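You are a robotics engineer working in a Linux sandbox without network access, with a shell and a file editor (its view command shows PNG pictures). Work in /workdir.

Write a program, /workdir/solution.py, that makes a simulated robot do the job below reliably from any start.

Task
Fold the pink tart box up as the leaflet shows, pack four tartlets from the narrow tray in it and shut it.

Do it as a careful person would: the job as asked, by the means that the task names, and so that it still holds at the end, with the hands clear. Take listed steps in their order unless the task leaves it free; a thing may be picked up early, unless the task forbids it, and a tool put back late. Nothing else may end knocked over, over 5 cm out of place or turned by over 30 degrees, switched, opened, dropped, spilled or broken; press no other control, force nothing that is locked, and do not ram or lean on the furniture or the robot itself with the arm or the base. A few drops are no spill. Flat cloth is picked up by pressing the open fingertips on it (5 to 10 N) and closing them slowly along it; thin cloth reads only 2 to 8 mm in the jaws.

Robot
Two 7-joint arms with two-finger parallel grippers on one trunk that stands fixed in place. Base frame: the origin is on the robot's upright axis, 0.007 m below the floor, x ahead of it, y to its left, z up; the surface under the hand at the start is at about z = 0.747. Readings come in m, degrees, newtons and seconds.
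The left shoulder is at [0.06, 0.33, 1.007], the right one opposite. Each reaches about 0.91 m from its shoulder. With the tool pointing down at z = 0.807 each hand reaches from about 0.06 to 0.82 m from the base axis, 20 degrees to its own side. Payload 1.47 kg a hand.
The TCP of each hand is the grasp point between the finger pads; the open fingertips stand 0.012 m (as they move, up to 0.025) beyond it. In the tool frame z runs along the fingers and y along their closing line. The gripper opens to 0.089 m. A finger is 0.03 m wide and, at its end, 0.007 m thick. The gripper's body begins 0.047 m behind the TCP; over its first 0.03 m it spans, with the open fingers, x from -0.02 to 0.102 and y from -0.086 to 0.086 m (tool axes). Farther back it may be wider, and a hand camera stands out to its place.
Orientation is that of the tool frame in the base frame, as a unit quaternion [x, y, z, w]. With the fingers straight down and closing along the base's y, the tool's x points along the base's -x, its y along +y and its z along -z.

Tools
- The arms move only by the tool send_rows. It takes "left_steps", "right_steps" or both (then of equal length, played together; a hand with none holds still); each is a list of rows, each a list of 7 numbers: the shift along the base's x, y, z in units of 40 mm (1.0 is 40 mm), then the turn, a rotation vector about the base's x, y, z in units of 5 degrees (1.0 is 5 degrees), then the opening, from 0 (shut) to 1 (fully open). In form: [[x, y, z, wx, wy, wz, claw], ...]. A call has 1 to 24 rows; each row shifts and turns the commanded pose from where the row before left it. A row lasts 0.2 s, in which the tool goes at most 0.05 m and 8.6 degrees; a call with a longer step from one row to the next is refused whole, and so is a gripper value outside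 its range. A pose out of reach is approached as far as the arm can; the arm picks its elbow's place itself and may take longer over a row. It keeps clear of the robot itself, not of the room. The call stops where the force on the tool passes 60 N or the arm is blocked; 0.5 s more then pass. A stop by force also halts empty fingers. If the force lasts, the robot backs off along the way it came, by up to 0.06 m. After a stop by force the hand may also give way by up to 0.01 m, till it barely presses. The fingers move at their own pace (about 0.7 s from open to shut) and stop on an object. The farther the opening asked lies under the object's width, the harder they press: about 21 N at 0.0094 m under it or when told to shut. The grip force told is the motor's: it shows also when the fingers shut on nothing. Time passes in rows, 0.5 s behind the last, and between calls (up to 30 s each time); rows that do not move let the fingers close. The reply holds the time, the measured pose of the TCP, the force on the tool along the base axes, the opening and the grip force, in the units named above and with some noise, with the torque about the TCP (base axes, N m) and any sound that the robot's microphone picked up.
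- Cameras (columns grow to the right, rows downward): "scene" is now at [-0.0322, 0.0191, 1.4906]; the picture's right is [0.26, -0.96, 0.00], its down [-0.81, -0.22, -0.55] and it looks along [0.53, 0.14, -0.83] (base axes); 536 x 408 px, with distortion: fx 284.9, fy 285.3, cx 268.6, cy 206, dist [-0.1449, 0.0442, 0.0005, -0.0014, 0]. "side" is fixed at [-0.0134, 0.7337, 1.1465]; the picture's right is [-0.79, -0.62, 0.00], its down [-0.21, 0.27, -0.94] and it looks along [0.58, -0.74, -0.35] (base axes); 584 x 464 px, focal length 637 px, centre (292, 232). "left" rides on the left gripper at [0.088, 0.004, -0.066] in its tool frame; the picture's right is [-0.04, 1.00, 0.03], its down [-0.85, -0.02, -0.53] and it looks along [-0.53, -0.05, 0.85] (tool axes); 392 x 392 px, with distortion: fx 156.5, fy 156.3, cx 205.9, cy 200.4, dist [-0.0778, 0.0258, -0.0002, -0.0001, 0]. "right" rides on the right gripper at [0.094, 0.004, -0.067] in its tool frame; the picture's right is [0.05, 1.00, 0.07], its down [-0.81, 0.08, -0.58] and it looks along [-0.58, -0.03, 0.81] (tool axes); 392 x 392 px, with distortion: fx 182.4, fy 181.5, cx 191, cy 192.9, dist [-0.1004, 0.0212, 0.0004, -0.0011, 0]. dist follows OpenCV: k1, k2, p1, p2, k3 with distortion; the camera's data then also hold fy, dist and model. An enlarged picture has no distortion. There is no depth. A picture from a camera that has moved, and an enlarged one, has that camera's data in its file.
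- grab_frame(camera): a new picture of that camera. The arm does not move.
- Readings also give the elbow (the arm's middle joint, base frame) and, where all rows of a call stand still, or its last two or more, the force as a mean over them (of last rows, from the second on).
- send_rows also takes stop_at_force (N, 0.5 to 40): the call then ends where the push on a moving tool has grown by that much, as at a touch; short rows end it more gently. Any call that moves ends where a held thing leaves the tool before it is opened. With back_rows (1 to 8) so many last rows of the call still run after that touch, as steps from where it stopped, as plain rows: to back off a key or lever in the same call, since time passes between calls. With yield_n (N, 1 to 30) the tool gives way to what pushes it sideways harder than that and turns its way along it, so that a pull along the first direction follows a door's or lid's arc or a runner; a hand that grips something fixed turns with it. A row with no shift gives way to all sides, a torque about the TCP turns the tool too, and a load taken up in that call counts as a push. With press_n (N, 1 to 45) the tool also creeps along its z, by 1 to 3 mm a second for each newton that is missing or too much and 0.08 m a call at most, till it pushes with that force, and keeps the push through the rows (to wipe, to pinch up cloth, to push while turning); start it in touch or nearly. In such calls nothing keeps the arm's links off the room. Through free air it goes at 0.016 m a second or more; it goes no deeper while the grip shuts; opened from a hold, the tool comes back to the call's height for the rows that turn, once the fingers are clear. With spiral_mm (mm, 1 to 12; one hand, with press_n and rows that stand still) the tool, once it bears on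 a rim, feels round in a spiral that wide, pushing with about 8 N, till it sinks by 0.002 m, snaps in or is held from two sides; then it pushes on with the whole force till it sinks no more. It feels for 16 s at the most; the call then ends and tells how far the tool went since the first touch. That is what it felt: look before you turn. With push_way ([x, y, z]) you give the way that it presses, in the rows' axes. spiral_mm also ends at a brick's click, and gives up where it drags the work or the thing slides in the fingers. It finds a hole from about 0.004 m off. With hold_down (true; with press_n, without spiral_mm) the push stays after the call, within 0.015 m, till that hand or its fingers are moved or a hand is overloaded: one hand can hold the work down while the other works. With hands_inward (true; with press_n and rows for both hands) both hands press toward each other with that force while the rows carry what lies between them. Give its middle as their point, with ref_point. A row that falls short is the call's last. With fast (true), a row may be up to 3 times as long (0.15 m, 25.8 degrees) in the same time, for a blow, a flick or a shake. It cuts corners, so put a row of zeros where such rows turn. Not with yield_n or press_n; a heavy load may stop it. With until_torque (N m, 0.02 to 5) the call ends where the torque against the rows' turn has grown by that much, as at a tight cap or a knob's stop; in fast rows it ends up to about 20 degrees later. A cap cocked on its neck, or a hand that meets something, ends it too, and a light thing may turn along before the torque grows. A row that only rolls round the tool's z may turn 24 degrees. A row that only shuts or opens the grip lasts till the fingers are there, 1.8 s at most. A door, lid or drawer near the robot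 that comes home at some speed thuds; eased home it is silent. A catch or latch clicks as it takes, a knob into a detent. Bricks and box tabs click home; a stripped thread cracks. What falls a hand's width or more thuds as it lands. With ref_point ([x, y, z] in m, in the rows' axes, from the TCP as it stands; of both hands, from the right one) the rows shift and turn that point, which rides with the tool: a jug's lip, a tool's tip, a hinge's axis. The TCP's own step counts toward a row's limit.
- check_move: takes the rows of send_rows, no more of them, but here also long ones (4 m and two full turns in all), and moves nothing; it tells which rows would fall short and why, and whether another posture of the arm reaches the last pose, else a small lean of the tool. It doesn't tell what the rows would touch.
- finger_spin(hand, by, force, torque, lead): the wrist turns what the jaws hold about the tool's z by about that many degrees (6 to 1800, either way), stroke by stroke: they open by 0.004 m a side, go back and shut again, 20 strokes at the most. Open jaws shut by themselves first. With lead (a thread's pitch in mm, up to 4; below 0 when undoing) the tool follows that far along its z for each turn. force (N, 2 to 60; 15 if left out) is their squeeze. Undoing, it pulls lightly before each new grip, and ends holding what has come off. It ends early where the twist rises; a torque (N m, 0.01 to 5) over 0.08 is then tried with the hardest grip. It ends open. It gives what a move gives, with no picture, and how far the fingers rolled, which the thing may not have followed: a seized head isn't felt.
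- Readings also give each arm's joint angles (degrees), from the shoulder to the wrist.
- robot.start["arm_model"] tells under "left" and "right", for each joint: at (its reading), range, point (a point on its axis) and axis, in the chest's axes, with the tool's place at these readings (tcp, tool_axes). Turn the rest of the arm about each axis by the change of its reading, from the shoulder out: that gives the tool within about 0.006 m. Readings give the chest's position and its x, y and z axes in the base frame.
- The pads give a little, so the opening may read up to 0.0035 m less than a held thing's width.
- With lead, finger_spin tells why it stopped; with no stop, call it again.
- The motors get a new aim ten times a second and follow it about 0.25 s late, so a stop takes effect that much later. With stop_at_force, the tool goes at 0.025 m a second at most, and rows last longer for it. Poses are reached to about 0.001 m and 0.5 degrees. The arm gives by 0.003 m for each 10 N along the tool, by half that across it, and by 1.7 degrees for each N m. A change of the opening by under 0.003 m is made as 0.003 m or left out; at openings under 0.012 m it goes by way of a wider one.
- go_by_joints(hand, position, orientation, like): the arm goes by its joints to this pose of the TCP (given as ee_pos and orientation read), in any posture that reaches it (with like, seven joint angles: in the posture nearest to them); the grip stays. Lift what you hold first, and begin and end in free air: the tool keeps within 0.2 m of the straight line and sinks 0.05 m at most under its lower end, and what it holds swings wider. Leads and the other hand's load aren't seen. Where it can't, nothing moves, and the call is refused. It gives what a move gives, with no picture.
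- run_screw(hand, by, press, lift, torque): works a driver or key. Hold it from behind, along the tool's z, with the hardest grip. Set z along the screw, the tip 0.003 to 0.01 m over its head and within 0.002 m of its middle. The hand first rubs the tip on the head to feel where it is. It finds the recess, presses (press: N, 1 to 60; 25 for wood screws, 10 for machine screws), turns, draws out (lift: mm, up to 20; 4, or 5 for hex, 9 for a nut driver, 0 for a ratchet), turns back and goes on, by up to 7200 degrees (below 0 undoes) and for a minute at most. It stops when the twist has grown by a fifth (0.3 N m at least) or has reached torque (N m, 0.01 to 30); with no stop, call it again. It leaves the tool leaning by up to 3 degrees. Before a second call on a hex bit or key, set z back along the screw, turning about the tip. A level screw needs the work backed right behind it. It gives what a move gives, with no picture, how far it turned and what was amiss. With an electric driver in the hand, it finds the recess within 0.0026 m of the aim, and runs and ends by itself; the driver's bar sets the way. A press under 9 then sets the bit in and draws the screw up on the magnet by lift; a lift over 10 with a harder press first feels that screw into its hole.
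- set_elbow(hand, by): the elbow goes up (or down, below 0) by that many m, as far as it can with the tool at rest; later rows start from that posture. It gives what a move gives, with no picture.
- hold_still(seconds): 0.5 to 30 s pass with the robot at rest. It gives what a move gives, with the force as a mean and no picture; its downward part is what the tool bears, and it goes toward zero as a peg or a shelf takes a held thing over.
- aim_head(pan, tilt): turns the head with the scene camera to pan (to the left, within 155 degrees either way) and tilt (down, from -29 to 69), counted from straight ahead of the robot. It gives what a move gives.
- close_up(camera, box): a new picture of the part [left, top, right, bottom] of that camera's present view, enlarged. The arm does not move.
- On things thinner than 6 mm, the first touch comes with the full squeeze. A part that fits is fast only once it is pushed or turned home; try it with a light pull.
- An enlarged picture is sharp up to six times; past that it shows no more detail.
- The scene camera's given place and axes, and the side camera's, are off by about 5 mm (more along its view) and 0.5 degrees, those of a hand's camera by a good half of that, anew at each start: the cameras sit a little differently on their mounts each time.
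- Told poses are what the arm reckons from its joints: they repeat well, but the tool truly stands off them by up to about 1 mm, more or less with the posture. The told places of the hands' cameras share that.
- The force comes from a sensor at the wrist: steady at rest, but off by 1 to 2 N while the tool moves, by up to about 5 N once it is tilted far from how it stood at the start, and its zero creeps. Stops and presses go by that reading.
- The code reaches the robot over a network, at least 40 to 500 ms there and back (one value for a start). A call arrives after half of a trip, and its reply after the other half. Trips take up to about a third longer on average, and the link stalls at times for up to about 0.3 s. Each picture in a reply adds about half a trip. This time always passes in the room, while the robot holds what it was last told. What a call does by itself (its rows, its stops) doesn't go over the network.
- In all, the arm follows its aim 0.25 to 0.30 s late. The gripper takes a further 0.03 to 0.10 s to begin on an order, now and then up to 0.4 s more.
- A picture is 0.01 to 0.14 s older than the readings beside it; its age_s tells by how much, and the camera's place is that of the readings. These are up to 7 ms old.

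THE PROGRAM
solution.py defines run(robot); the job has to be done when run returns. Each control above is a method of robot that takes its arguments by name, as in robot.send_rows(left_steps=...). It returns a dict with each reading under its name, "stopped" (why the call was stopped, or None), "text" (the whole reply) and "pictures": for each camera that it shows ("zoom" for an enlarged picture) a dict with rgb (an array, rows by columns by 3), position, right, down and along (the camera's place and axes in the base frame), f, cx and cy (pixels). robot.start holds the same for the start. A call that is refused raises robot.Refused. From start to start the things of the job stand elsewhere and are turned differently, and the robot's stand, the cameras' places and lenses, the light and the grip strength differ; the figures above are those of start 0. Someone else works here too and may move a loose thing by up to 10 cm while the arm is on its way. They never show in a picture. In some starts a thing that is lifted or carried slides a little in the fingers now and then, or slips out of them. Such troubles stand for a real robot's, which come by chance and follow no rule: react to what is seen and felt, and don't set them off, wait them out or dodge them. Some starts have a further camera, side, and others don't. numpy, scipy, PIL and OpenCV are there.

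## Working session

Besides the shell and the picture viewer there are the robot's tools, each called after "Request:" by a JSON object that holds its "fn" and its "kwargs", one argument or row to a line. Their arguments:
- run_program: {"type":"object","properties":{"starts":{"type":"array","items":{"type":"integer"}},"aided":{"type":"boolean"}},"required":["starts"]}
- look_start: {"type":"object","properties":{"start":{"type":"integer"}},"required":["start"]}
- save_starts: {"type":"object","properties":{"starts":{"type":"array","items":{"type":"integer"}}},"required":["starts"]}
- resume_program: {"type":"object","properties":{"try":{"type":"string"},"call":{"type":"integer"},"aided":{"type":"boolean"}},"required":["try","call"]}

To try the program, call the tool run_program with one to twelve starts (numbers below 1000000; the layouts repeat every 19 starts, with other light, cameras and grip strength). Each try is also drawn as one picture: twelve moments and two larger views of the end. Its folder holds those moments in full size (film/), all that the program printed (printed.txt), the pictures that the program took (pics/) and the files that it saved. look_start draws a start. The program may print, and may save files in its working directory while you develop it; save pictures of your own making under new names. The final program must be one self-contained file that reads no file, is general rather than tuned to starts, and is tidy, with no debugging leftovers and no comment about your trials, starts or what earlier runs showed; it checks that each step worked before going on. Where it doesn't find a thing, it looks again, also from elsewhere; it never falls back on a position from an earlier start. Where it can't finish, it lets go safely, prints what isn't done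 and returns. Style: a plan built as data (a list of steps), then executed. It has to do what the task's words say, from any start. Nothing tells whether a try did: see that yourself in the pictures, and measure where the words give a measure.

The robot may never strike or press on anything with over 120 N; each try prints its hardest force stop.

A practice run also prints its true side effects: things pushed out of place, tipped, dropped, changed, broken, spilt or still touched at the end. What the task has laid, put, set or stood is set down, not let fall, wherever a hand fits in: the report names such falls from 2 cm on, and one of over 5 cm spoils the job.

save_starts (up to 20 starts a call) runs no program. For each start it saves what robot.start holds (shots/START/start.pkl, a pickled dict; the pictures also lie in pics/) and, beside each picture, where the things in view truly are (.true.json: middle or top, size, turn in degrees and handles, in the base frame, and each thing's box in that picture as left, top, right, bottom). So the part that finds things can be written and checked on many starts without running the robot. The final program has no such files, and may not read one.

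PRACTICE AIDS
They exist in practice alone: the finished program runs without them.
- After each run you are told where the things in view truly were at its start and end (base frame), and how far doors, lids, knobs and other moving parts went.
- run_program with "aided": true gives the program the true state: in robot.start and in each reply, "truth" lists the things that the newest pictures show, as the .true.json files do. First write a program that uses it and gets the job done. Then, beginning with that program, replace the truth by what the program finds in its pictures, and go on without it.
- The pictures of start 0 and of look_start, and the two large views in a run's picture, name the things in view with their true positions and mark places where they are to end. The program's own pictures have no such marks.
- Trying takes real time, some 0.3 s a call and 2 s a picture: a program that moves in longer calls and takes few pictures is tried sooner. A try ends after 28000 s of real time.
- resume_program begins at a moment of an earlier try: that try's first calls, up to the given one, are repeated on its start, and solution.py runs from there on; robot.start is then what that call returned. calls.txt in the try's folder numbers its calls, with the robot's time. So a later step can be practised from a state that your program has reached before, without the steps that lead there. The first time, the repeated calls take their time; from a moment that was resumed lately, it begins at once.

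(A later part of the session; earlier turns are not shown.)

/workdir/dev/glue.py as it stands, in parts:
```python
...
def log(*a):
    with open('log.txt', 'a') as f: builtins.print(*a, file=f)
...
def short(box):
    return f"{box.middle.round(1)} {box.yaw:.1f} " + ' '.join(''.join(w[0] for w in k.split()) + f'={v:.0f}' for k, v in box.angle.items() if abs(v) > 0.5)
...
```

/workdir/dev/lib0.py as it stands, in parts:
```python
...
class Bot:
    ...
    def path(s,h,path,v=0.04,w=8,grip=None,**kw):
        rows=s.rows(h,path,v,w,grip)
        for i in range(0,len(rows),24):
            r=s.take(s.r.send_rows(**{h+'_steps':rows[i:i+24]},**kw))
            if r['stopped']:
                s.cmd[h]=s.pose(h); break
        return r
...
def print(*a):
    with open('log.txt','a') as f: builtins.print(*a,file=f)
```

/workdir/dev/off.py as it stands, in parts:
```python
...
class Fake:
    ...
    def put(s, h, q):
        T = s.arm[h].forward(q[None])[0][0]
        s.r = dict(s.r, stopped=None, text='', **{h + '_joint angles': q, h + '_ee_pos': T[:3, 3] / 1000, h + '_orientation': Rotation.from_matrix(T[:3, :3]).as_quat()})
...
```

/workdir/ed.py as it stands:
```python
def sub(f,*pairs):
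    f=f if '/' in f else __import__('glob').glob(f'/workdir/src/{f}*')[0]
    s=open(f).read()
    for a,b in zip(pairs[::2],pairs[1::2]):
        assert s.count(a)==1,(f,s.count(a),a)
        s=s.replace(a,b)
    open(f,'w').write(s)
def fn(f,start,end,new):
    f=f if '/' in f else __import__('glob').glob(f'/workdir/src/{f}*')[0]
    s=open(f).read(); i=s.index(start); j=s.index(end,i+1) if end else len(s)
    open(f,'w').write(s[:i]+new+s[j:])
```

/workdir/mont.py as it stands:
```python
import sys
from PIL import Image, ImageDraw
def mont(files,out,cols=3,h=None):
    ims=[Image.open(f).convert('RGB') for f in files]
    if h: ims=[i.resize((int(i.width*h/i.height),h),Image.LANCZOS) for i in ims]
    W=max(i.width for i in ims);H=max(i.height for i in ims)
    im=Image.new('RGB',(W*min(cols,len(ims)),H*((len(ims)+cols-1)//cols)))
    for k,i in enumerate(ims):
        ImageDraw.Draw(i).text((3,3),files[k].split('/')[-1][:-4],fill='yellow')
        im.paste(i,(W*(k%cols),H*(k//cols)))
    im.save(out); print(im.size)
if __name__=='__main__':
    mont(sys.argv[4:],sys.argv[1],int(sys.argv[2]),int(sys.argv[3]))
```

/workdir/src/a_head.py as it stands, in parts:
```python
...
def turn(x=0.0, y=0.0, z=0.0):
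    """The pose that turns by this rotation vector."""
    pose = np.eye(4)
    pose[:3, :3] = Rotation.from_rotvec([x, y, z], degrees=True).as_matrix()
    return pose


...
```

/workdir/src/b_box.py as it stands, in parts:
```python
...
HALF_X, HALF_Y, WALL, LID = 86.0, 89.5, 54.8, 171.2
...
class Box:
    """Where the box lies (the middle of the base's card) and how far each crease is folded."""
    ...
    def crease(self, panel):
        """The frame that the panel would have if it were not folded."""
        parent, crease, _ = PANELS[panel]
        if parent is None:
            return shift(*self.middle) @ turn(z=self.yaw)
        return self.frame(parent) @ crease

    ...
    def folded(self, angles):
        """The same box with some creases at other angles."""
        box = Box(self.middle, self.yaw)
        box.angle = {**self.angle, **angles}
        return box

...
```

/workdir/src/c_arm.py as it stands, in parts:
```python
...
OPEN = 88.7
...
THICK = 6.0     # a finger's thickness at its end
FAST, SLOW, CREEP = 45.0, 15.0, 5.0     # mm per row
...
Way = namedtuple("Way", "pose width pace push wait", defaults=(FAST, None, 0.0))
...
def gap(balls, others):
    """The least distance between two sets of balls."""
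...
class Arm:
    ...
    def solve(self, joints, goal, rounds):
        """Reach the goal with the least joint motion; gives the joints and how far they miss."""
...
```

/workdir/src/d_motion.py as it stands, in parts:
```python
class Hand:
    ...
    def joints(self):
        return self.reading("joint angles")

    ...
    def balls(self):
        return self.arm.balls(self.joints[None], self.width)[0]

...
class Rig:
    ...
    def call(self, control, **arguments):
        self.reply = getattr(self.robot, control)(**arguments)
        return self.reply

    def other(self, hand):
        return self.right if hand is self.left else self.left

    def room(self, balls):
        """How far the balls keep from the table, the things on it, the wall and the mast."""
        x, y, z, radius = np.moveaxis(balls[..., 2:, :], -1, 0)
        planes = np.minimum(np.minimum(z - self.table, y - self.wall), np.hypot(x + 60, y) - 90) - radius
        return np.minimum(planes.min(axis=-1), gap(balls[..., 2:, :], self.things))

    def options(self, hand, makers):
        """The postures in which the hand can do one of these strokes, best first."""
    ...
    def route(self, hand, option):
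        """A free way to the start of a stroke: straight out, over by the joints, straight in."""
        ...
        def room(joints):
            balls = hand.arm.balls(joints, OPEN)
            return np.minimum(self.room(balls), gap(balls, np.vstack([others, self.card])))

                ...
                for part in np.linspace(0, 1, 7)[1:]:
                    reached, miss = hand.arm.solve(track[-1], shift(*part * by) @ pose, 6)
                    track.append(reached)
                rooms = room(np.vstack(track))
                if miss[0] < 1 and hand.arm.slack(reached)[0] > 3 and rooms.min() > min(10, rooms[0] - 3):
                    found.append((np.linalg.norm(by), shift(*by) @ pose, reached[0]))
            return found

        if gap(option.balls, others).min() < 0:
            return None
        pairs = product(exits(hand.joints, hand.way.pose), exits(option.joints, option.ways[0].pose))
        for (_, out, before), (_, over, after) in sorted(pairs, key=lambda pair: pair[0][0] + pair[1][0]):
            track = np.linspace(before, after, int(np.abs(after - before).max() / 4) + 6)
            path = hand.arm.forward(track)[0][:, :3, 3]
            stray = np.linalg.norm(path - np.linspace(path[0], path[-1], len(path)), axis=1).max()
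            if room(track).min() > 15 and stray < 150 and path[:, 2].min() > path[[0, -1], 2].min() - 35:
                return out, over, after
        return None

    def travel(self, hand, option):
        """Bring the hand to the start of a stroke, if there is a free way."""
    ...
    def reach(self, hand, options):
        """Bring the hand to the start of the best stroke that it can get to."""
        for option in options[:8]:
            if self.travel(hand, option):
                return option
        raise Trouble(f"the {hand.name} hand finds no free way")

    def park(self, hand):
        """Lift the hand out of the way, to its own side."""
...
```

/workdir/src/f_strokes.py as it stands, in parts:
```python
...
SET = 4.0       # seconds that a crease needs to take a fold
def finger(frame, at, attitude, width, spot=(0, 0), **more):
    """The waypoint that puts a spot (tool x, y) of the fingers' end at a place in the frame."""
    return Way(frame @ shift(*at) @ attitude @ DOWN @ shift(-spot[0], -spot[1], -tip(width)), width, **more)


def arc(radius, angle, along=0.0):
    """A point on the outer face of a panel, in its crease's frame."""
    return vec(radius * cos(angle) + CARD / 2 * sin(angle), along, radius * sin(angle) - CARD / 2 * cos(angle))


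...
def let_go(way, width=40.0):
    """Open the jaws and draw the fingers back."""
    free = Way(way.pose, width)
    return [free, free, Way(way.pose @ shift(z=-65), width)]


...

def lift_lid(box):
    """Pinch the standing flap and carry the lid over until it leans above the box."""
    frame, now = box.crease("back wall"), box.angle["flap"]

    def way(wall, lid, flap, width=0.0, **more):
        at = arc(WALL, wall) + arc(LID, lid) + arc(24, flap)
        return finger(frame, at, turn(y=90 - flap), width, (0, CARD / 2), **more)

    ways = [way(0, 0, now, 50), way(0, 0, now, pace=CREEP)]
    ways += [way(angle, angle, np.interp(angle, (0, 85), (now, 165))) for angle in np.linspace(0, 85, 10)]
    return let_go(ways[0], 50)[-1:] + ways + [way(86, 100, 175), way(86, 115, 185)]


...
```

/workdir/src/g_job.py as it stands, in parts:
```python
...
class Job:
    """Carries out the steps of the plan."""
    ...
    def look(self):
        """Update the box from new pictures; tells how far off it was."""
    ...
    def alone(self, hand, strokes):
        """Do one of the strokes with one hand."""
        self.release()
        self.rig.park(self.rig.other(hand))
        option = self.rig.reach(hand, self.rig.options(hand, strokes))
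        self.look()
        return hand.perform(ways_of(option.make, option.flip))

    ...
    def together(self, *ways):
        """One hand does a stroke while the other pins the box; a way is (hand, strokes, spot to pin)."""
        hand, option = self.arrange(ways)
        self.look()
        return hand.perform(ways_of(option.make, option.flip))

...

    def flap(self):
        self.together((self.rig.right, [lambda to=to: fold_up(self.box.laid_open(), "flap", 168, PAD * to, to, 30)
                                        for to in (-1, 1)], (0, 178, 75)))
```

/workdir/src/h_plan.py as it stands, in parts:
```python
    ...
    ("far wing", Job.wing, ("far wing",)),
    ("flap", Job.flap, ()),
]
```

```bash
cd /workdir && cat build.py dev/glue.py dev/truth_eyes.py dev/off.py ed.py last.sh cl.sh tr.py; cat dev/x.py
```

```text
"""build.py first last [run] [extra files]  -> solution.py for dev"""
import sys,glob,base64,pickle,os
first,last=int(sys.argv[1]),int(sys.argv[2])
rest=sys.argv[3:]
res=None
if first>0:
    d=glob.glob(f'runs/{int(rest.pop(0)):03d}_*')[0]; b=open(f'{d}/s{first-1:02d}.pkl','rb').read(); res=base64.b64encode(b).decode()
    print('resume',d[5:],pickle.loads(b)['n'])
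src=''.join(open(f).read() for f in sorted(glob.glob('src/*.py')))
src+=open('dev/glue.py').read()
if not os.environ.get('REAL'): src+=open('dev/truth_eyes.py').read()
for f in rest: src+=open(f).read()
src+=f'\nFIRST,LAST,RESUME={first},{last},{res!r}\n'+os.environ.get('X','')+'\n'
open('solution.py','w').write(src)
compile(src,'solution.py','exec')
import builtins, pickle, base64, time, traceback
from PIL import Image
np.set_printoptions(precision=1, suppress=True, linewidth=200)
def log(*a):
    with open('log.txt', 'a') as f: builtins.print(*a, file=f)
def true_name(n):
    n = n[14:].replace('right', 'near').replace('left', 'far').replace('lid wing', 'wing').replace('lid flap', 'flap')
    return n or 'base'
def true_box(things, box):
    ts = {true_name(t['name']): t for t in things if t['name'].startswith('pink tart box') and true_name(t['name']) in PANELS}
    for n, t in ts.items():
        if 'now' in t: box.angle[n] = t['now']
    if 'base' in ts:
        box.middle, box.yaw = 1000 * np.array(ts['base']['centre']), ts['base']['yaw'] % 360
        box.tilt = ts['base']['tilt']
    z = Box((0, 0, 0), 0); z.angle = box.angle
    a = np.array([place(z.frame(n), (PANELS[n].outline.max(0) + PANELS[n].outline.min(0)) / 2) for n in ts if 'wing' not in n])
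    b = np.array([ts[n]['centre'] for n in ts if 'wing' not in n]) * 1000
    if len(a) > 3:
        ca, cb = [(p - p.mean(0))[:, :2] @ [1, 1j] for p in (a, b)]
        box.yaw = np.degrees(np.angle(np.vdot(ca, cb))) % 360
        box.middle = (b - place(turn(z=box.yaw), a)).mean(0)
    return box
def short(box):
    return f"{box.middle.round(1)} {box.yaw:.1f} " + ' '.join(''.join(w[0] for w in k.split()) + f'={v:.0f}' for k, v in box.angle.items() if abs(v) > 0.5)
class Spy:
    def __init__(s, r, n): s.r = r; s.n = n; s.start = r.start; s.Refused = r.Refused; s.t = 0; s.peak = 0; s.loud = False
    def __getattr__(s, k):
        def f(**kw):
            s.n += 1
            try: r = getattr(s.r, k)(**kw)
            except s.r.Refused as e:
                log('  REFUSED', k, e); raise
            t0, s.t = s.t, r.get('t', s.t)
            for m in re.findall(r'[^\n]{0,50}(?:click|thud|sound|crack|snap)[^\n]{0,60}', r.get('text', '')): log('  !', s.n, m)
            if r.get('stopped'): log('  STOP', r['stopped'])
            if 'left_ft_force' in r:
                with open('calls_log.txt', 'a') as fl:
                    builtins.print(s.n, k, len(kw.get('left_steps', kw.get('right_steps', []))), 'L' if 'left_steps' in kw or kw.get('hand') == 'left' else 'R', f'{s.t - t0:.1f}', *[x for h in ('left', 'right') for x in ((1000 * np.array(r[h + '_ee_pos'])).round(1), np.array(r[h + '_ft_force']), round(1000 * r[h + '_gripper_width'], 1))], file=fl)
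            return r
        return f
def snap(job, name, cam='side', at=(0, 60, 40), rad=260):
    c = START_CAM[cam]; p = place(job.box.frame(), at) / 1000 - c['position']; z = p @ c['along']
    u, v, k = c['cx'] + c['f'] * (p @ c['right']) / z, c['cy'] + c['f'] * (p @ c['down']) / z, rad / 1000 / z * c['f']; H, W = c['shape']
    r = job.rig.robot.close_up(camera=cam, box=[int(max(0, u - k)), int(max(0, v - k * H / W)), int(min(W, u + k)), int(min(H, v + k * H / W))])
    Image.fromarray(r['pictures']['zoom']['rgb']).save(name + '.png')
    return r
TRACE, TRACING, SHOTS = [], [], []
_go, _perform = Hand.go, Hand.perform
def traced_go(self, ways):
    if not (TRACING and getattr(self, 'busy', 0)): return _go(self, ways)
    job = TRACING[0]
    for w in ways:
        _go(self, [w]); b = true_box(self.rig.reply['truth'], job.box.folded({})); fr = job.box.frame()
        log('  ', self.rig.robot.n, self.name[0], place(np.linalg.inv(fr) @ self.pose, (0, 0, tip(self.width))).round(), f'w{self.width:.0f}', (fr[:3, :3].T @ (self.force - self.tare)).round(1), short(b))
        if SHOTS: snap(job, f'a{self.rig.robot.n:04d}', *SHOTS)
def traced_perform(self, ways):
    self.busy = len(ways) > 3
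    try: return _perform(self, ways)
    finally: self.busy = 0
Hand.go, Hand.perform = traced_go, traced_perform
def hsnap(job, name, hand, at, rad):
    c = job.rig.robot.grab_frame(camera=hand)['pictures'][hand]; p = place(job.box.frame(), at) / 1000 - c['position']; z = p @ c['along']
    x, y = (p @ c['right']) / z, (p @ c['down']) / z; q = 1 + c['dist'][0] * (x * x + y * y)
    u, v, k = c['cx'] + c['f'] * x * q, c['cy'] + c['f'] * y * q, rad / 1000 / z * c['f']; H, W = c['rgb'].shape[:2]
    r = job.rig.robot.close_up(camera=hand, box=[int(max(0, u - k)), int(max(0, v - k)), int(min(W, u + k)), int(min(H, v + k))])
    Image.fromarray(r['pictures']['zoom']['rgb']).save(name + '.png')
def say(job, h, tag=''):
    b = true_box(job.rig.reply['truth'], job.box.folded({})); fr = job.box.frame()
    log(tag, job.rig.robot.n, place(np.linalg.inv(fr) @ h.pose, (0, 0, tip(h.width))).round(1), f'w{h.width:.1f} g{h.reading("finger_force"):.0f}', (fr[:3, :3].T @ (h.force - h.tare)).round(1), short(b))
def like(h, w): return w if w.pose[:3, 0] @ h.way.pose[:3, 0] > 0 else flipped([w])[0]
def state(job):
    rig = job.rig
    return dict(box=(job.box.middle, job.box.yaw, job.box.angle), job={k: v for k, v in job.__dict__.items() if k not in ('rig', 'eyes', 'box', 'held')},
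                held=job.held and (job.held[0].name, job.held[1], tuple(job.held[2][:2])), eyes={k: v for k, v in job.eyes.__dict__.items() if k != 'rig'},
                rig={k: rig.__dict__[k] for k in ('table', 'things', 'card')}, ways=[tuple(h.way[:2]) for h in (rig.left, rig.right)], model=MODEL, cam=START_CAM, n=rig.robot.n)
def run(robot):
    global MODEL, START_CAM
    st = RESUME and pickle.loads(base64.b64decode(RESUME))
    MODEL = st['model'] if st else robot.start['arm_model']; robot.start['arm_model'] = MODEL
    START_CAM = st['cam'] if st else {k: {**{a: b for a, b in c.items() if a != 'rgb'}, 'shape': c['rgb'].shape[:2]} for k, c in robot.start['pictures'].items()}
    spy = Spy(robot, st['n'] if st else 0)
    if st:
        spy.start = spy.hold_still(seconds=0.5); spy.start['arm_model'] = MODEL
    job = Job(spy); rig = job.rig
    if st:
        job.box = Box(*st['box'][:2]); job.box.angle = st['box'][2]; job.__dict__.update(st['job']); job.eyes.__dict__.update(st['eyes']); rig.__dict__.update({k: v for k, v in st['rig'].items() if k != 'wall'}); job.look()
        rig.left.way, rig.right.way = [Way(*w) for w in st['ways']]
        if st['held']: job.held = getattr(rig, st['held'][0]), st['held'][1], Way(*st['held'][2])
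    t0 = time.time()
    try:
        for i, (name, act, args) in list(enumerate(PLAN))[FIRST:LAST + 1]:
            TRACING[:] = [job] if i in TRACE else []
            act(job, *args); TRACING.clear(); job.look()
            snap(job, f'a{i:02d}')
            log(f'== {i} {name} t={spy.t:.0f} real={time.time() - t0:.0f} call={spy.n}', short(job.box))
            pickle.dump(state(job), open(f's{i:02d}.pkl', 'wb'))
        if 'extra' in globals(): extra(job)
    except Exception:
        log(traceback.format_exc()[-900:]); snap(job, 'a99')
class Eyes:
    def __init__(s, rig): s.rig = rig; s.seen = {}
    def things(s):
        out = {}
        for b in ([0, 100, 330, 408], [300, 100, 536, 408], [250, 180, 400, 300]):
            for t in s.rig.robot.close_up(camera='scene', box=b)['truth']:
                out[t['name'] + (str(t['centre']) if t['name'] == 'tartlet' else '')] = t
        s.seen = out
        return out
    def survey(s):
        box = Box((0, 0, 0), 0); s.follow(box)
        pts = [(*(1000 * np.array(t['centre'])), 25) for t in s.seen.values() if t['name'] == 'tartlet']
        for y in np.linspace(170, -250, 12):
            for h in (20, 70, 120, 170, 220, 265):
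                pts.append((615 + (170 - y) * 0.12 + h * 0.45, y, 747 + h, 0))
        return box, np.array(pts)
    def free_place(s, box): return Box((430, -60, box.middle[2]), 184)
    def follow(s, box): true_box(s.things().values(), box)
"""offline helpers: exec the sources with a kinematic fake robot"""
import glob, pickle, builtins, time
exec(''.join(open(f).read() for f in sorted(glob.glob('/workdir/src/*.py'))))
np.set_printoptions(precision=1, suppress=True, linewidth=200)
log = print
class Fake:
    Refused = RuntimeError
    def __init__(s, n=0):
        s.start = pickle.load(open(f'/workdir/shots/{n}/start.pkl', 'rb')); s.r = dict(s.start); s.t = 0; s.trail = []
        s.arm = {h: Arm(s.start['arm_model'][h], np.round(s.start['chest position'], 3)) for h in ('left', 'right')}
    def put(s, h, q):
        T = s.arm[h].forward(q[None])[0][0]
        s.r = dict(s.r, stopped=None, text='', **{h + '_joint angles': q, h + '_ee_pos': T[:3, 3] / 1000, h + '_orientation': Rotation.from_matrix(T[:3, :3]).as_quat()})
    def send_rows(s, **kw):
        for h in ('left', 'right'):
            for row in kw.get(h + '_steps', []):
                q = np.array(s.r[h + '_joint angles'], float); T = s.arm[h].forward(q[None])[0][0]
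                G = turn(*5 * np.array(row[3:6])) @ T; G[:3, 3] = T[:3, 3] + 40 * np.array(row[:3])
                s.put(h, s.arm[h].solve(q[None], G, 20)[0][0]); s.r[h + '_gripper_width'] = row[6] * OPEN / 1000; s.t += .2
        return s.r
    def go_by_joints(s, hand, like, **kw): s.put(hand, np.array(like)); s.t += 2.5; return s.r
    def hold_still(s, seconds): s.t += seconds; return s.r
Hand.feel = lambda self, push: None
def sub(f,*pairs):
    f=f if '/' in f else __import__('glob').glob(f'/workdir/src/{f}*')[0]
    s=open(f).read()
    for a,b in zip(pairs[::2],pairs[1::2]):
        assert s.count(a)==1,(f,s.count(a),a)
        s=s.replace(a,b)
    open(f,'w').write(s)
def fn(f,start,end,new):
    f=f if '/' in f else __import__('glob').glob(f'/workdir/src/{f}*')[0]
    s=open(f).read(); i=s.index(start); j=s.index(end,i+1) if end else len(s)
    open(f,'w').write(s[:i]+new+s[j:])
R=$(ls -d runs/* | tail -1); echo $R; cut -c1-${W:-200} $R/log.txt | tail -${N:-70}; ls $R/a*.png >/dev/null 2>&1 && python3 mont.py v/a.png ${C:-4} ${H:-260} $R/a*.png
R=$(ls -d runs/* | tail -1); awk -v a=${1:-0} -v b=${2:-9999} '$1>=a && $1<=b' $R/calls_log.txt | sed 's/  */ /g; s/send_rows/r/; s/go_by_joints 0/J/; s/hold_still 0 R/H/; s/\[ /[/g; s/ \]/]/g' | cut -c1-150
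import json,glob,sys
def truth(s):
    d={}
    for f in glob.glob(f'shots/{s}/pics/*.true.json'):
        for t in json.load(open(f))['things']:
            k=t['name']+str(t.get('centre',t.get('top')))
            t=dict(t); t.pop('box',None); d[k]=t
    return sorted(d.values(),key=lambda t:t['name'])
if __name__=='__main__':
    for s in sys.argv[1:]:
        print('---',s)
        for t in truth(s): print(t)
def extra(job):
    h=job.rig.left
    job.together(h,[lambda: roll_over(job.box)[:-1]],("base",0,35))
    fr=job.box.crease("front wall")
    snap(job,'b','side',(0,-85,25),110)
    say(job,h)
    def w(z,width=0,**k): return like(h,finger(fr,(-2.2,0,z),np.eye(4),6,pace=3,**k)._replace(width=width))
    for z in (12,8,5): h.go([w(z)]); say(job,h,z)
    h.go([w(5,9)]*2); say(job,h,'open')
    h.go([w(8,25)]*2); say(job,h,'open')
    h.go([w(70,25)._replace(pace=20),w(70,0),w(58,0)]); say(job,h,'up')
    for z in (54,50,46): h.go([w(z)]); say(job,h,z)
    job.rig.call('hold_still',seconds=4); say(job,h,'held')
    h.go([w(70)]); say(job,h,'up')
    job.rig.call('hold_still',seconds=4); say(job,h,'later')
    log(job.rig.reply['text'][:600]); log(list(job.rig.reply))
    pickle.dump(state(job), open('s09.pkl', 'wb'))
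```

```bash
cd /workdir; ls runs/038_start0; cat runs/038_start0/log.txt | tail; ls start0/pics v
```

```text
a11.png
a12.png
a13.png
calls.txt
calls_log.txt
film
film.png
log.txt
pics
printed.txt
s11.pkl
s12.pkl
s13.pkl
solution.py
pairs 4.1 left (30, (-20, 290, 75)) [-15.   6.   0. 132.  34.  58.  49.] [ 73.  40. -12.  84.  15.  44. 141.] gap 23.0
== 11 near wing t=367 real=46 call=274 [424.8 -57.1 747.6] 184.3 ns=90 fs=89 nfe=90 nbe=85 ffe=90 fbe=84 fw=90 wt=88 iw=92 nw=94 f=35
pairs 1.2 right (-20, (20, 178, 75)) [ 55.  36.   1.  92.  16.  36. 138.] [ 10.  14. -15. 120.  21.  52.  77.] gap 28.0
  STOP stopped in row 5 (right hand): the held thing left the tool; the commanded pose is now the measured one
== 12 far wing t=405 real=93 call=304 [425.2 -57.6 747.4] 184.3 ns=90 fs=89 nfe=90 nbe=85 ffe=90 fbe=84 fw=90 wt=88 iw=92 nw=94 fw=95 f=35
pairs 4.0 right (-30, (0, 178, 75)) [ 46.  35.   9.  98.  26.  24. 125.] [-15.   7.   2. 125.   1.  62. -26.] gap 25.0
  STOP stopped in row 6 (left hand): the held thing left the tool; the commanded pose is now the measured one
== 13 flap t=433 real=133 call=327 [424.8 -56.  747.4] 184.1 ns=90 fs=89 nfe=90 nbe=85 ffe=90 fbe=84 fw=90 wt=88 iw=92 nw=94 fw=95 f=98
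start0/pics:
000_left.json
000_left.png
000_right.json
000_right.png
000_scene.json
000_scene.png
000_side.json
000_side.png

v:
a.png
all0.png
all1.png
b.png
c.png
layouts.png
```

View /workdir/start0/pics/000_scene.png

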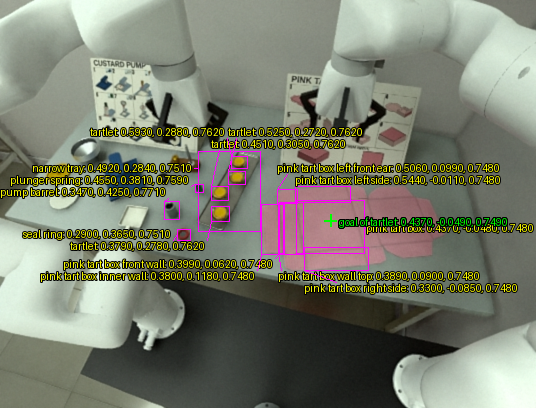

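View /workdir/runs/038_start0/a13.png

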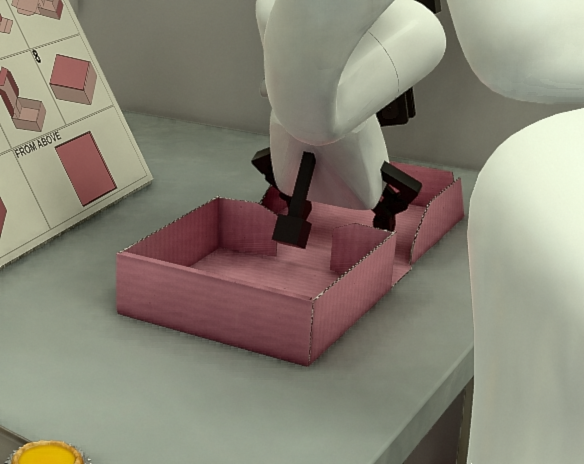

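```bash
cd /workdir && python3 - <<'E'
from ed import *
fn('f_','def lift_lid',None,'''def stand_lid(box, wing, lean):
    """Pinch a standing wing and swing lid and back wall up by it, so that they stay off the table."""
    out = 1 if "near" in wing else -1

    def way(angle, width=0.0, **more):
        frame = box.folded({"back wall": angle, "lid": 0.0}).crease(wing)
        return finger(frame, (0, 105 * out, 24), turn(x=-lean * out), width, **more)

    ways = [way(0, 40), way(0, pace=CREEP)] + [way(angle) for angle in np.linspace(0, 90, 10)]
    ways[-1] = ways[-1]._replace(wait=SET)
    ways += [way(angle) for angle in np.linspace(80, 40, 5)]
    return let_go(ways[0])[-1:] + ways + let_go(ways[-1])


def on_lid(box, wall, lid, lean, radius=150.0, off=0.0, **more):
    """The waypoint with the shut fingertips on the outer face of the lid."""
    at = arc(WALL, wall) + arc(radius, lid) + arc(off, lid - 90)
    return finger(box.crease("back wall"), at, turn(y=lean), 0, (0, -THICK), **more)


''')
sub('g_','''    def flap(self):''','''    def lid(self):
        self.together((self.rig.right, [lambda wing=wing, lean=lean: stand_lid(self.box, wing, lean)
                                        for lean in (35, 25) for wing in ("near wing", "far wing")], (0, -45)))

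    def flap(self):''')
sub('h_','''Job.flap, ()),
''','''Job.flap, ()),
    ("lid", Job.lid, ()),
''')
E
cat > dev/x.py <<'E'
def extra(job):
    job.rig.call('hold_still',seconds=5); job.look(); log(short(job.box))
E
python3 build.py 14 14 38 dev/x.py
```

```text
resume 038_start0 327
```

Request:
{"fn": "resume_program", "kwargs": {
  "try": "038_start0",
  "call": 327,
  "aided": true
}}

```text
start 0: the program ran to its end; ended at 446 s after 9 calls; force stops 0; side effects: none; picture: runs/039_start0/film.png
truly, at the start (base frame, m): pink tart box middle [0.437, -0.048, 0.748], turned -161.0 degrees; tartlet middle [0.451, 0.305, 0.762], turned 161.0 degrees; pink tart box inside top [0.437, -0.049, 0.749], turned -161.0 degrees; tartlet middle [0.525, 0.272, 0.762], turned -20.0 degrees; tartlet middle [0.379, 0.278, 0.762], turned 145.0 degrees; tartlet middle [0.593, 0.288, 0.762], turned 19.0 degrees; pump barrel middle [0.347, 0.425, 0.771], turned -139.0 degrees; pink tart box left side middle [0.544, -0.011, 0.748], turned to -0.0 degrees (shut 90.0, open 0.0); pink tart box front wall middle [0.399, 0.062, 0.748], turned to -0.0 degrees (shut 90.0, open 0.0); seal ring middle [0.29, 0.365, 0.751], turned -45.0 degrees; pink tart box left front ear middle [0.506, 0.099, 0.748], turned to -0.0 degrees (shut 90.0, open 0.0); plunger spring middle [0.455, 0.381, 0.759], turned -77.0 degrees; pink tart box wall top middle [0.389, 0.09, 0.748], turned to -0.0 degrees (shut 90.0, open 0.0); narrow tray middle [0.492, 0.284, 0.751], turned -95.0 degrees; pink tart box inner wall middle [0.38, 0.118, 0.748], turned to -0.0 degrees (shut 90.0, open 0.0); pink tart box right side middle [0.33, -0.085, 0.748], turned to -0.0 degrees (shut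 90.0, open 0.0)
truly, at the end (base frame, m): pink tart box middle [0.424, -0.053, 0.748], turned -176.0 degrees; tartlet middle [0.451, 0.305, 0.762], turned 161.0 degrees; pink tart box inside top [0.424, -0.055, 0.749], turned -176.0 degrees; tartlet middle [0.525, 0.272, 0.762], turned -20.0 degrees; tartlet middle [0.379, 0.278, 0.762], turned 145.0 degrees; tartlet middle [0.593, 0.288, 0.762], turned 19.0 degrees; pink tart box wall top middle [0.418, 0.034, 0.802], turned to 87.6 degrees (shut 90.0, open 0.0); pink tart box lid flap middle [0.445, -0.365, 0.771], turned to 98.2 degrees (shut 90.0, open 0.0); pink tart box front wall middle [0.418, 0.036, 0.775], turned to 89.5 degrees (shut 90.0, open 0.0); pink tart box left side middle [0.51, -0.048, 0.775], turned to 89.1 degrees (shut 90.0, open 0.0); pink tart box right side middle [0.338, -0.059, 0.775], turned to 89.5 degrees (shut 90.0, open 0.0); pink tart box lid middle [0.439, -0.283, 0.748], turned to 0.1 degrees (shut 90.0, open 0.0); pink tart box left lid wing middle [0.52, -0.281, 0.769], turned to 95.1 degrees (shut 90.0, open 0.0); pink tart box right lid wing middle [0.359, -0.292, 0.769], turned to 93.9 degrees (shut 90.0, open 0.0); pink tart box left back ear middle [0.488, -0.14, 0.775], turned to 83.8 degrees (shut 90.0, open 0.0); pink tart box right back ear middle [0.373, -0.147, 0.775], turned to 85.1 degrees (shut 90.0, open 0.0)
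truly, parts that move: pink tart box left side turns from 90 (shut) to 0 (open) degrees: -0 at the start, -0 to 89.1 on the way, 89.1 at the end; pink tart box front wall turns from 90 (shut) to 0 (open) degrees: -0 at the start, -0 to 89.5 on the way, 89.5 at the end; pink tart box left front ear turns from 90 (shut) to 0 (open) degrees: -0 at the start, -0 to -0 on the way, -0 at the end; pink tart box wall top turns from 90 (shut) to 0 (open) degrees: -0 at the start, -0 to 87.6 on the way, 87.6 at the end; pink tart box inner wall turns from 90 (shut) to 0 (open) degrees: -0 at the start, -0 to 91.6 on the way, 91.6 at the end; pink tart box right side turns from 90 (shut) to 0 (open) degrees: -0 at the start, -0 to 89.5 on the way, 89.5 at the end; pink tart box lid flap turns from 90 (shut) to 0 (open) degrees: 35.1 at the start, 34.8 to 168.6 on the way, 98.2 at the end; pink tart box right back ear turns from 90 (shut) to 0 (open) degrees: 85.2 at the start, 85.1 to 85.2 on the way, 85.1 at the end
```

```bash
cd /workdir && bash last.sh
```

```text
runs/039_start0
pairs 6.4 right (-30, (0, -45)) [  9.   9.  32. 135.  48.  23. -89.] [-14.  19.  -2. 117.  38.  64.  47.] gap 17.0
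  STOP stopped in row 6 (left hand): the held thing left the tool; the commanded pose is now the measured one
run
    act(job, *args); TRACING.clear(); job.look()
    ~~~^^^^^^^^^^^^
  File "solution.py", line 792, in lid
    self.together((self.rig.right, [lambda wing=wing, lean=lean: stand_lid(self.box, wing, lean)
    ~~~~~~~~~~~~~^^^^^^^^^^^^^^^^^^^^^^^^^^^^^^^^^^^^^^^^^^^^^^^^^^^^^^^^^^^^^^^^^^^^^^^^^^^^^^^
                                    for lean in (35, 25) for wing in ("near wing", "far wing")], (0, -45)))
                                    ^^^^^^^^^^^^^^^^^^^^^^^^^^^^^^^^^^^^^^^^^^^^^^^^^^^^^^^^^^^^^^^^^^^^^^^
  File "solution.py", line 749, in together
    hand, option = self.arrange(ways)
                   ~~~~~~~~~~~~^^^^^^
  File "solution.py", line 740, in arrange
    rig.reach(hand, [option])
    ~~~~~~~~~^^^^^^^^^^^^^^^^
  File "solution.py", line 496, in reach
    raise Trouble(f"the {hand.name} hand finds no free way")
<run_path>.Trouble: the right hand finds no free way

(327, 260)
```

```bash
cd /workdir && python3 - <<'E'
from ed import *
sub('d_','''        if gap(option.balls, others).min() < 0:
            return None
''','','''            if self.travel(hand, option):
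                return option''','''            if self.travel(hand, option):
                return option''')
sub('g_','''        self.rig.park(self.rig.other(hand))
        option = self.rig.reach(hand, self.rig.options(hand, strokes))
''','''        other = self.rig.other(hand)
        self.rig.park(other)
        option = self.rig.reach(hand, [o for o in self.rig.options(hand, strokes) if gap(o.balls, other.balls).min() > 0])
''')
E
python3 build.py 14 14 38 dev/x.py
```

```text
resume 038_start0 327
```

Request:
{"fn": "resume_program", "kwargs": {
  "try": "038_start0",
  "call": 327,
  "aided": true
}}

```text
start 0: the program ran to its end; ended at 446 s after 9 calls; force stops 0; side effects: none; picture: runs/040_start0/film.png
truly, at the start (base frame, m): pink tart box middle [0.437, -0.048, 0.748], turned -161.0 degrees; tartlet middle [0.451, 0.305, 0.762], turned 161.0 degrees; pink tart box inside top [0.437, -0.049, 0.749], turned -161.0 degrees; tartlet middle [0.525, 0.272, 0.762], turned -20.0 degrees; tartlet middle [0.379, 0.278, 0.762], turned 145.0 degrees; tartlet middle [0.593, 0.288, 0.762], turned 19.0 degrees; pump barrel middle [0.347, 0.425, 0.771], turned -139.0 degrees; pink tart box left side middle [0.544, -0.011, 0.748], turned to -0.0 degrees (shut 90.0, open 0.0); pink tart box front wall middle [0.399, 0.062, 0.748], turned to -0.0 degrees (shut 90.0, open 0.0); seal ring middle [0.29, 0.365, 0.751], turned -45.0 degrees; pink tart box left front ear middle [0.506, 0.099, 0.748], turned to -0.0 degrees (shut 90.0, open 0.0); plunger spring middle [0.455, 0.381, 0.759], turned -77.0 degrees; pink tart box wall top middle [0.389, 0.09, 0.748], turned to -0.0 degrees (shut 90.0, open 0.0); narrow tray middle [0.492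, 0.284, 0.751], turned -95.0 degrees; pink tart box inner wall middle [0.38, 0.118, 0.748], turned to -0.0 degrees (shut 90.0, open 0.0); pink tart box right side middle [0.33, -0.085, 0.748], turned to -0.0 degrees (shut 90.0, open 0.0)
truly, at the end (base frame, m): pink tart box middle [0.424, -0.053, 0.748], turned -176.0 degrees; tartlet middle [0.451, 0.305, 0.762], turned 161.0 degrees; pink tart box inside top [0.424, -0.054, 0.749], turned -176.0 degrees; tartlet middle [0.525, 0.272, 0.762], turned -20.0 degrees; tartlet middle [0.379, 0.278, 0.762], turned 145.0 degrees; tartlet middle [0.593, 0.288, 0.762], turned 19.0 degrees; pink tart box wall top middle [0.418, 0.034, 0.802], turned to 87.6 degrees (shut 90.0, open 0.0); pink tart box lid flap middle [0.445, -0.365, 0.771], turned to 98.2 degrees (shut 90.0, open 0.0); pink tart box front wall middle [0.418, 0.036, 0.775], turned to 89.5 degrees (shut 90.0, open 0.0); pink tart box left side middle [0.51, -0.048, 0.775], turned to 89.1 degrees (shut 90.0, open 0.0); pink tart box right side middle [0.338, -0.059, 0.775], turned to 89.5 degrees (shut 90.0, open 0.0); pink tart box lid middle [0.439, -0.282, 0.748], turned to 0.1 degrees (shut 90.0, open 0.0); pink tart box left lid wing middle [0.52, -0.281, 0.77], turned to 95.1 degrees (shut 90.0, open 0.0); pink tart box right lid wing middle [0.359, -0.292, 0.77], turned to 93.9 degrees (shut 90.0, open 0.0); pink tart box left back ear middle [0.488, -0.14, 0.775], turned to 83.8 degrees (shut 90.0, open 0.0); pink tart box right back ear middle [0.373, -0.147, 0.775], turned to 85.1 degrees (shut 90.0, open 0.0)
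truly, parts that move: pink tart box left side turns from 90 (shut) to 0 (open) degrees: -0 at the start, -0 to 89.1 on the way, 89.1 at the end; pink tart box front wall turns from 90 (shut) to 0 (open) degrees: -0 at the start, -0 to 89.5 on the way, 89.5 at the end; pink tart box left front ear turns from 90 (shut) to 0 (open) degrees: -0 at the start, -0 to -0 on the way, -0 at the end; pink tart box wall top turns from 90 (shut) to 0 (open) degrees: -0 at the start, -0 to 87.6 on the way, 87.6 at the end; pink tart box inner wall turns from 90 (shut) to 0 (open) degrees: -0 at the start, -0 to 91.6 on the way, 91.6 at the end; pink tart box right side turns from 90 (shut) to 0 (open) degrees: -0 at the start, -0 to 89.5 on the way, 89.5 at the end; pink tart box lid turns from 90 (shut) to 0 (open) degrees: 0 at the start, 0 to 0.1 on the way, 0.1 at the end; pink tart box back wall turns from 90 (shut) to 0 (open) degrees: -0 at the start, -0 to -0 on the way, -0 at the end
```

```bash
cd /workdir && bash last.sh
```

```text
runs/040_start0
pairs 6.4 right (-30, (0, -45)) [  9.   9.  32. 135.  48.  23. -89.] [-14.  19.  -2. 117.  38.  64.  46.] gap 17.0
  STOP stopped in row 6 (left hand): the held thing left the tool; the commanded pose is now the measured one
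run
    act(job, *args); TRACING.clear(); job.look()
    ~~~^^^^^^^^^^^^
  File "solution.py", line 791, in lid
    self.together((self.rig.right, [lambda wing=wing, lean=lean: stand_lid(self.box, wing, lean)
    ~~~~~~~~~~~~~^^^^^^^^^^^^^^^^^^^^^^^^^^^^^^^^^^^^^^^^^^^^^^^^^^^^^^^^^^^^^^^^^^^^^^^^^^^^^^^
                                    for lean in (35, 25) for wing in ("near wing", "far wing")], (0, -45)))
                                    ^^^^^^^^^^^^^^^^^^^^^^^^^^^^^^^^^^^^^^^^^^^^^^^^^^^^^^^^^^^^^^^^^^^^^^^
  File "solution.py", line 748, in together
    hand, option = self.arrange(ways)
                   ~~~~~~~~~~~~^^^^^^
  File "solution.py", line 739, in arrange
    rig.reach(hand, [option])
    ~~~~~~~~~^^^^^^^^^^^^^^^^
  File "solution.py", line 494, in reach
    raise Trouble(f"the {hand.name} hand finds no free way")
<run_path>.Trouble: the right hand finds no free way

(327, 260)
```

```bash
cd /workdir && python3 - <<'E'
from ed import *
sub('dev/glue.py',"model=MODEL, cam=START_CAM,","model=MODEL, cam=START_CAM, reply={k: v for k, v in rig.reply.items() if k not in ('pictures', 'truth')},")
open('dev/off.py','a').write('''
class Still:
    def __init__(s, rig): pass
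    def follow(s, box): pass
def load(run, step, start=0):
    global Eyes
    st = pickle.load(open(glob.glob(f'/workdir/runs/{run:03d}_*')[0] + f'/s{step:02d}.pkl', 'rb')); f = Fake(start); keep, Eyes = globals().get('Eyes'), Still
    job = Job(f); Eyes = keep; rig = job.rig; f.r.update(st.get('reply', {})); rig.reply = f.r
    job.box = Box(*st['box'][:2]); job.box.angle = st['box'][2]; job.__dict__.update(st['job']); rig.__dict__.update(st['rig'])
    rig.left.way, rig.right.way = [Way(*w) for w in st['ways']]
    if st['held']: job.held = getattr(rig, st['held'][0]), st['held'][1], Way(*st['held'][2])
    return job, rig, f
''')
E
cat > /tmp/t.py <<'E'
exec(open('/workdir/dev/off.py').read())
job,rig,f=load(38,13)
for h,q in ((rig.left,[46,35,9,98,26,24,125]),(rig.right,[-15,7,2,125,1,62,-26])):
    q,m=h.arm.solve(np.array([q],float),h.way.pose,50); f.put(h.name,q[0]); print(q,m)
rig.reply=f.r; job.look()
try: job.lid()
except Trouble as e: print(e)
h=rig.right
b=h.arm.balls(h.joints[None],OPEN); print(rig.room(b),gap(b,rig.left.balls),gap(b,rig.card), rig.wall)
for o in rig.options(h,[lambda wing=wing, lean=lean: stand_lid(job.box, wing, lean) for lean in (35, 25) for wing in ("near wing", "far wing")])[:8]:
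    b=h.arm.balls(o.joints[None],OPEN); print(o.cost,o.make.__defaults__,o.flip,o.joints,rig.room(b),gap(b,rig.left.balls),gap(b,rig.card), rig.route(h,o) is not None)
E
python3 /tmp/t.py
```

```text
[[ 43.1  45.8  14.5  99.1  30.1  12.6 117. ]] [0.]
[[-10.7   4.1   5.2 128.9  -0.7  60.4 -17.9]] [0.]
pairs 6.4 right (-30, (0, -45)) [  9.   9.  32. 135.  48.  23. -89.] [-15.  19.  -2. 117.  38.  64.  47.] gap 17.0
the right hand finds no free way
[98.6] [207.5] [68.8] -560.0
1.4382649700922434 ('far wing', 25) True [-10.2  13.3  -0.4 121.5  29.8  55.8  56. ] [66.3] [253.5] [49.3] True
1.6473887949947563 ('far wing', 25) False [ -13.4   13.4    3.   121.5   28.9   55.4 -123.4] [66.3] [200.7] [49.3] True
1.7586683679006878 ('far wing', 25) True [ 27.2  17.4 -40.3 120.3  40.8  61.5  48.4] [66.3] [253.5] [49.3] True
1.7833714012197066 ('far wing', 25) False [ -40.2   15.3   31.1  122.2   20.8   52.7 -117.6] [66.3] [200.7] [49.3] True
1.7936758957878347 ('far wing', 25) True [-40.2  15.2  31.  122.2  20.9  52.7  62.4] [66.3] [253.5] [49.3] True
1.8276383386158601 ('far wing', 25) False [  12.9   14.8  -24.8  120.8   36.    58.7 -128.3] [66.3] [200.7] [49.3] True
3.1106852169967634 ('far wing', 35) True [-14.5  18.6  -1.8 117.2  37.6  63.6  46.6] [13.5] [284.5] [38.4] False
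3.2689398469867963 ('far wing', 35) True [-41.1  20.4  26.8 118.1  28.1  59.   53.2] [13.5] [284.5] [38.4] False
```

```bash
cd /workdir && python3 - <<'E'
from ed import *
sub('d_','''            if room(track).min() > 15 and stray < 150 and path[:, 2].min() > path[[0, -1], 2].min() - 35:
''','''            sag, rooms = path[[0, -1], 2].min() - path[:, 2].min(), room(track)
            if rooms.min() > np.clip(rooms[[0, -1]].min() - 1, 8, 15) and stray < 150 and sag < 35:
''')
E
python3 /tmp/t.py | head -5; python3 build.py 14 14 38 dev/x.py
```

```text
[[ 43.1  45.8  14.5  99.1  30.1  12.6 117. ]] [0.]
[[-10.7   4.1   5.2 128.9  -0.7  60.4 -17.9]] [0.]
pairs 6.4 right (-30, (0, -45)) [  9.   9.  32. 135.  48.  23. -89.] [-15.  19.  -2. 117.  38.  64.  47.] gap 17.0
[153.2] [171.8] [157.5] -560.0
1.2463306262268843 ('far wing', 25) True [-16.   13.4   5.6 121.6  28.2  55.2  57.1] [66.3] [250.] [49.3] True
resume 038_start0 327
```

Request:
{"fn": "resume_program", "kwargs": {
  "try": "038_start0",
  "call": 327,
  "aided": true
}}

```text
start 0: the program ran to its end; ended at 485 s after 37 calls; force stops 0; side effects: party box is still touched; picture: runs/041_start0/film.png
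truly, at the start (base frame, m): pink tart box middle [0.437, -0.048, 0.748], turned -161.0 degrees; tartlet middle [0.451, 0.305, 0.762], turned 161.0 degrees; pink tart box inside top [0.437, -0.049, 0.749], turned -161.0 degrees; tartlet middle [0.525, 0.272, 0.762], turned -20.0 degrees; tartlet middle [0.379, 0.278, 0.762], turned 145.0 degrees; tartlet middle [0.593, 0.288, 0.762], turned 19.0 degrees; pump barrel middle [0.347, 0.425, 0.771], turned -139.0 degrees; pink tart box left side middle [0.544, -0.011, 0.748], turned to -0.0 degrees (shut 90.0, open 0.0); pink tart box front wall middle [0.399, 0.062, 0.748], turned to -0.0 degrees (shut 90.0, open 0.0); seal ring middle [0.29, 0.365, 0.751], turned -45.0 degrees; pink tart box left front ear middle [0.506, 0.099, 0.748], turned to -0.0 degrees (shut 90.0, open 0.0); plunger spring middle [0.455, 0.381, 0.759], turned -77.0 degrees; pink tart box wall top middle [0.389, 0.09, 0.748], turned to -0.0 degrees (shut 90.0, open 0.0); narrow tray middle [0.492, 0.284, 0.751], turned -95.0 degrees; pink tart box inner wall middle [0.38, 0.118, 0.748], turned to -0.0 degrees (shut 90.0, open 0.0); pink tart box right side middle [0.33, -0.085, 0.748], turned to -0.0 degrees (shut 90.0, open 0.0)
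truly, at the end (base frame, m): pink tart box middle [0.424, -0.053, 0.748], turned -176.0 degrees; tartlet middle [0.451, 0.305, 0.762], turned 161.0 degrees; pink tart box inside top [0.424, -0.054, 0.749], turned -176.0 degrees; tartlet middle [0.525, 0.272, 0.762], turned -20.0 degrees; tartlet middle [0.379, 0.278, 0.762], turned 145.0 degrees; tartlet middle [0.593, 0.288, 0.762], turned 19.0 degrees; pink tart box inner wall middle [0.419, 0.031, 0.775], turned to 91.6 degrees (shut 90.0, open 0.0); pink tart box front wall middle [0.418, 0.036, 0.775], turned to 89.5 degrees (shut 90.0, open 0.0); pink tart box wall top middle [0.419, 0.034, 0.802], turned to 87.6 degrees (shut 90.0, open 0.0); pink tart box right front ear middle [0.362, 0.03, 0.775], turned to 89.6 degrees (shut 90.0, open 0.0); pink tart box left front ear middle [0.476, 0.038, 0.775], turned to 89.6 degrees (shut 90.0, open 0.0); pink tart box right side middle [0.338, -0.059, 0.775], turned to 89.2 degrees (shut 90.0, open 0.0); pink tart box left side middle [0.51, -0.048, 0.775], turned to 89.0 degrees (shut 90.0, open 0.0); pink tart box left lid wing middle [0.519, -0.247, 0.843], turned to 89.5 degrees (shut 90.0, open 0.0); pink tart box lid flap middle [0.441, -0.317, 0.887], turned to 98.2 degrees (shut 90.0, open 0.0); pink tart box right back ear middle [0.372, -0.146, 0.775], turned to 85.2 degrees (shut 90.0, open 0.0)
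truly, parts that move: pink tart box left side turns from 90 (shut) to 0 (open) degrees: -0 at the start, -0 to 89.1 on the way, 89 at the end; pink tart box front wall turns from 90 (shut) to 0 (open) degrees: -0 at the start, -0 to 89.5 on the way, 89.5 at the end; pink tart box left front ear turns from 90 (shut) to 0 (open) degrees: -0 at the start, -0 to 89.6 on the way, 89.6 at the end; pink tart box wall top turns from 90 (shut) to 0 (open) degrees: -0 at the start, -0 to 87.6 on the way, 87.6 at the end; pink tart box inner wall turns from 90 (shut) to 0 (open) degrees: -0 at the start, -0 to 91.6 on the way, 91.6 at the end; pink tart box right side turns from 90 (shut) to 0 (open) degrees: -0 at the start, -0 to 89.5 on the way, 89.2 at the end; pink tart box lid turns from 90 (shut) to 0 (open) degrees: 0 at the start, 0 to 3.1 on the way, 3.1 at the end; pink tart box back wall turns from 90 (shut) to 0 (open) degrees: -0 at the start, -0 to 88.6 on the way, 30.4 at the end
```

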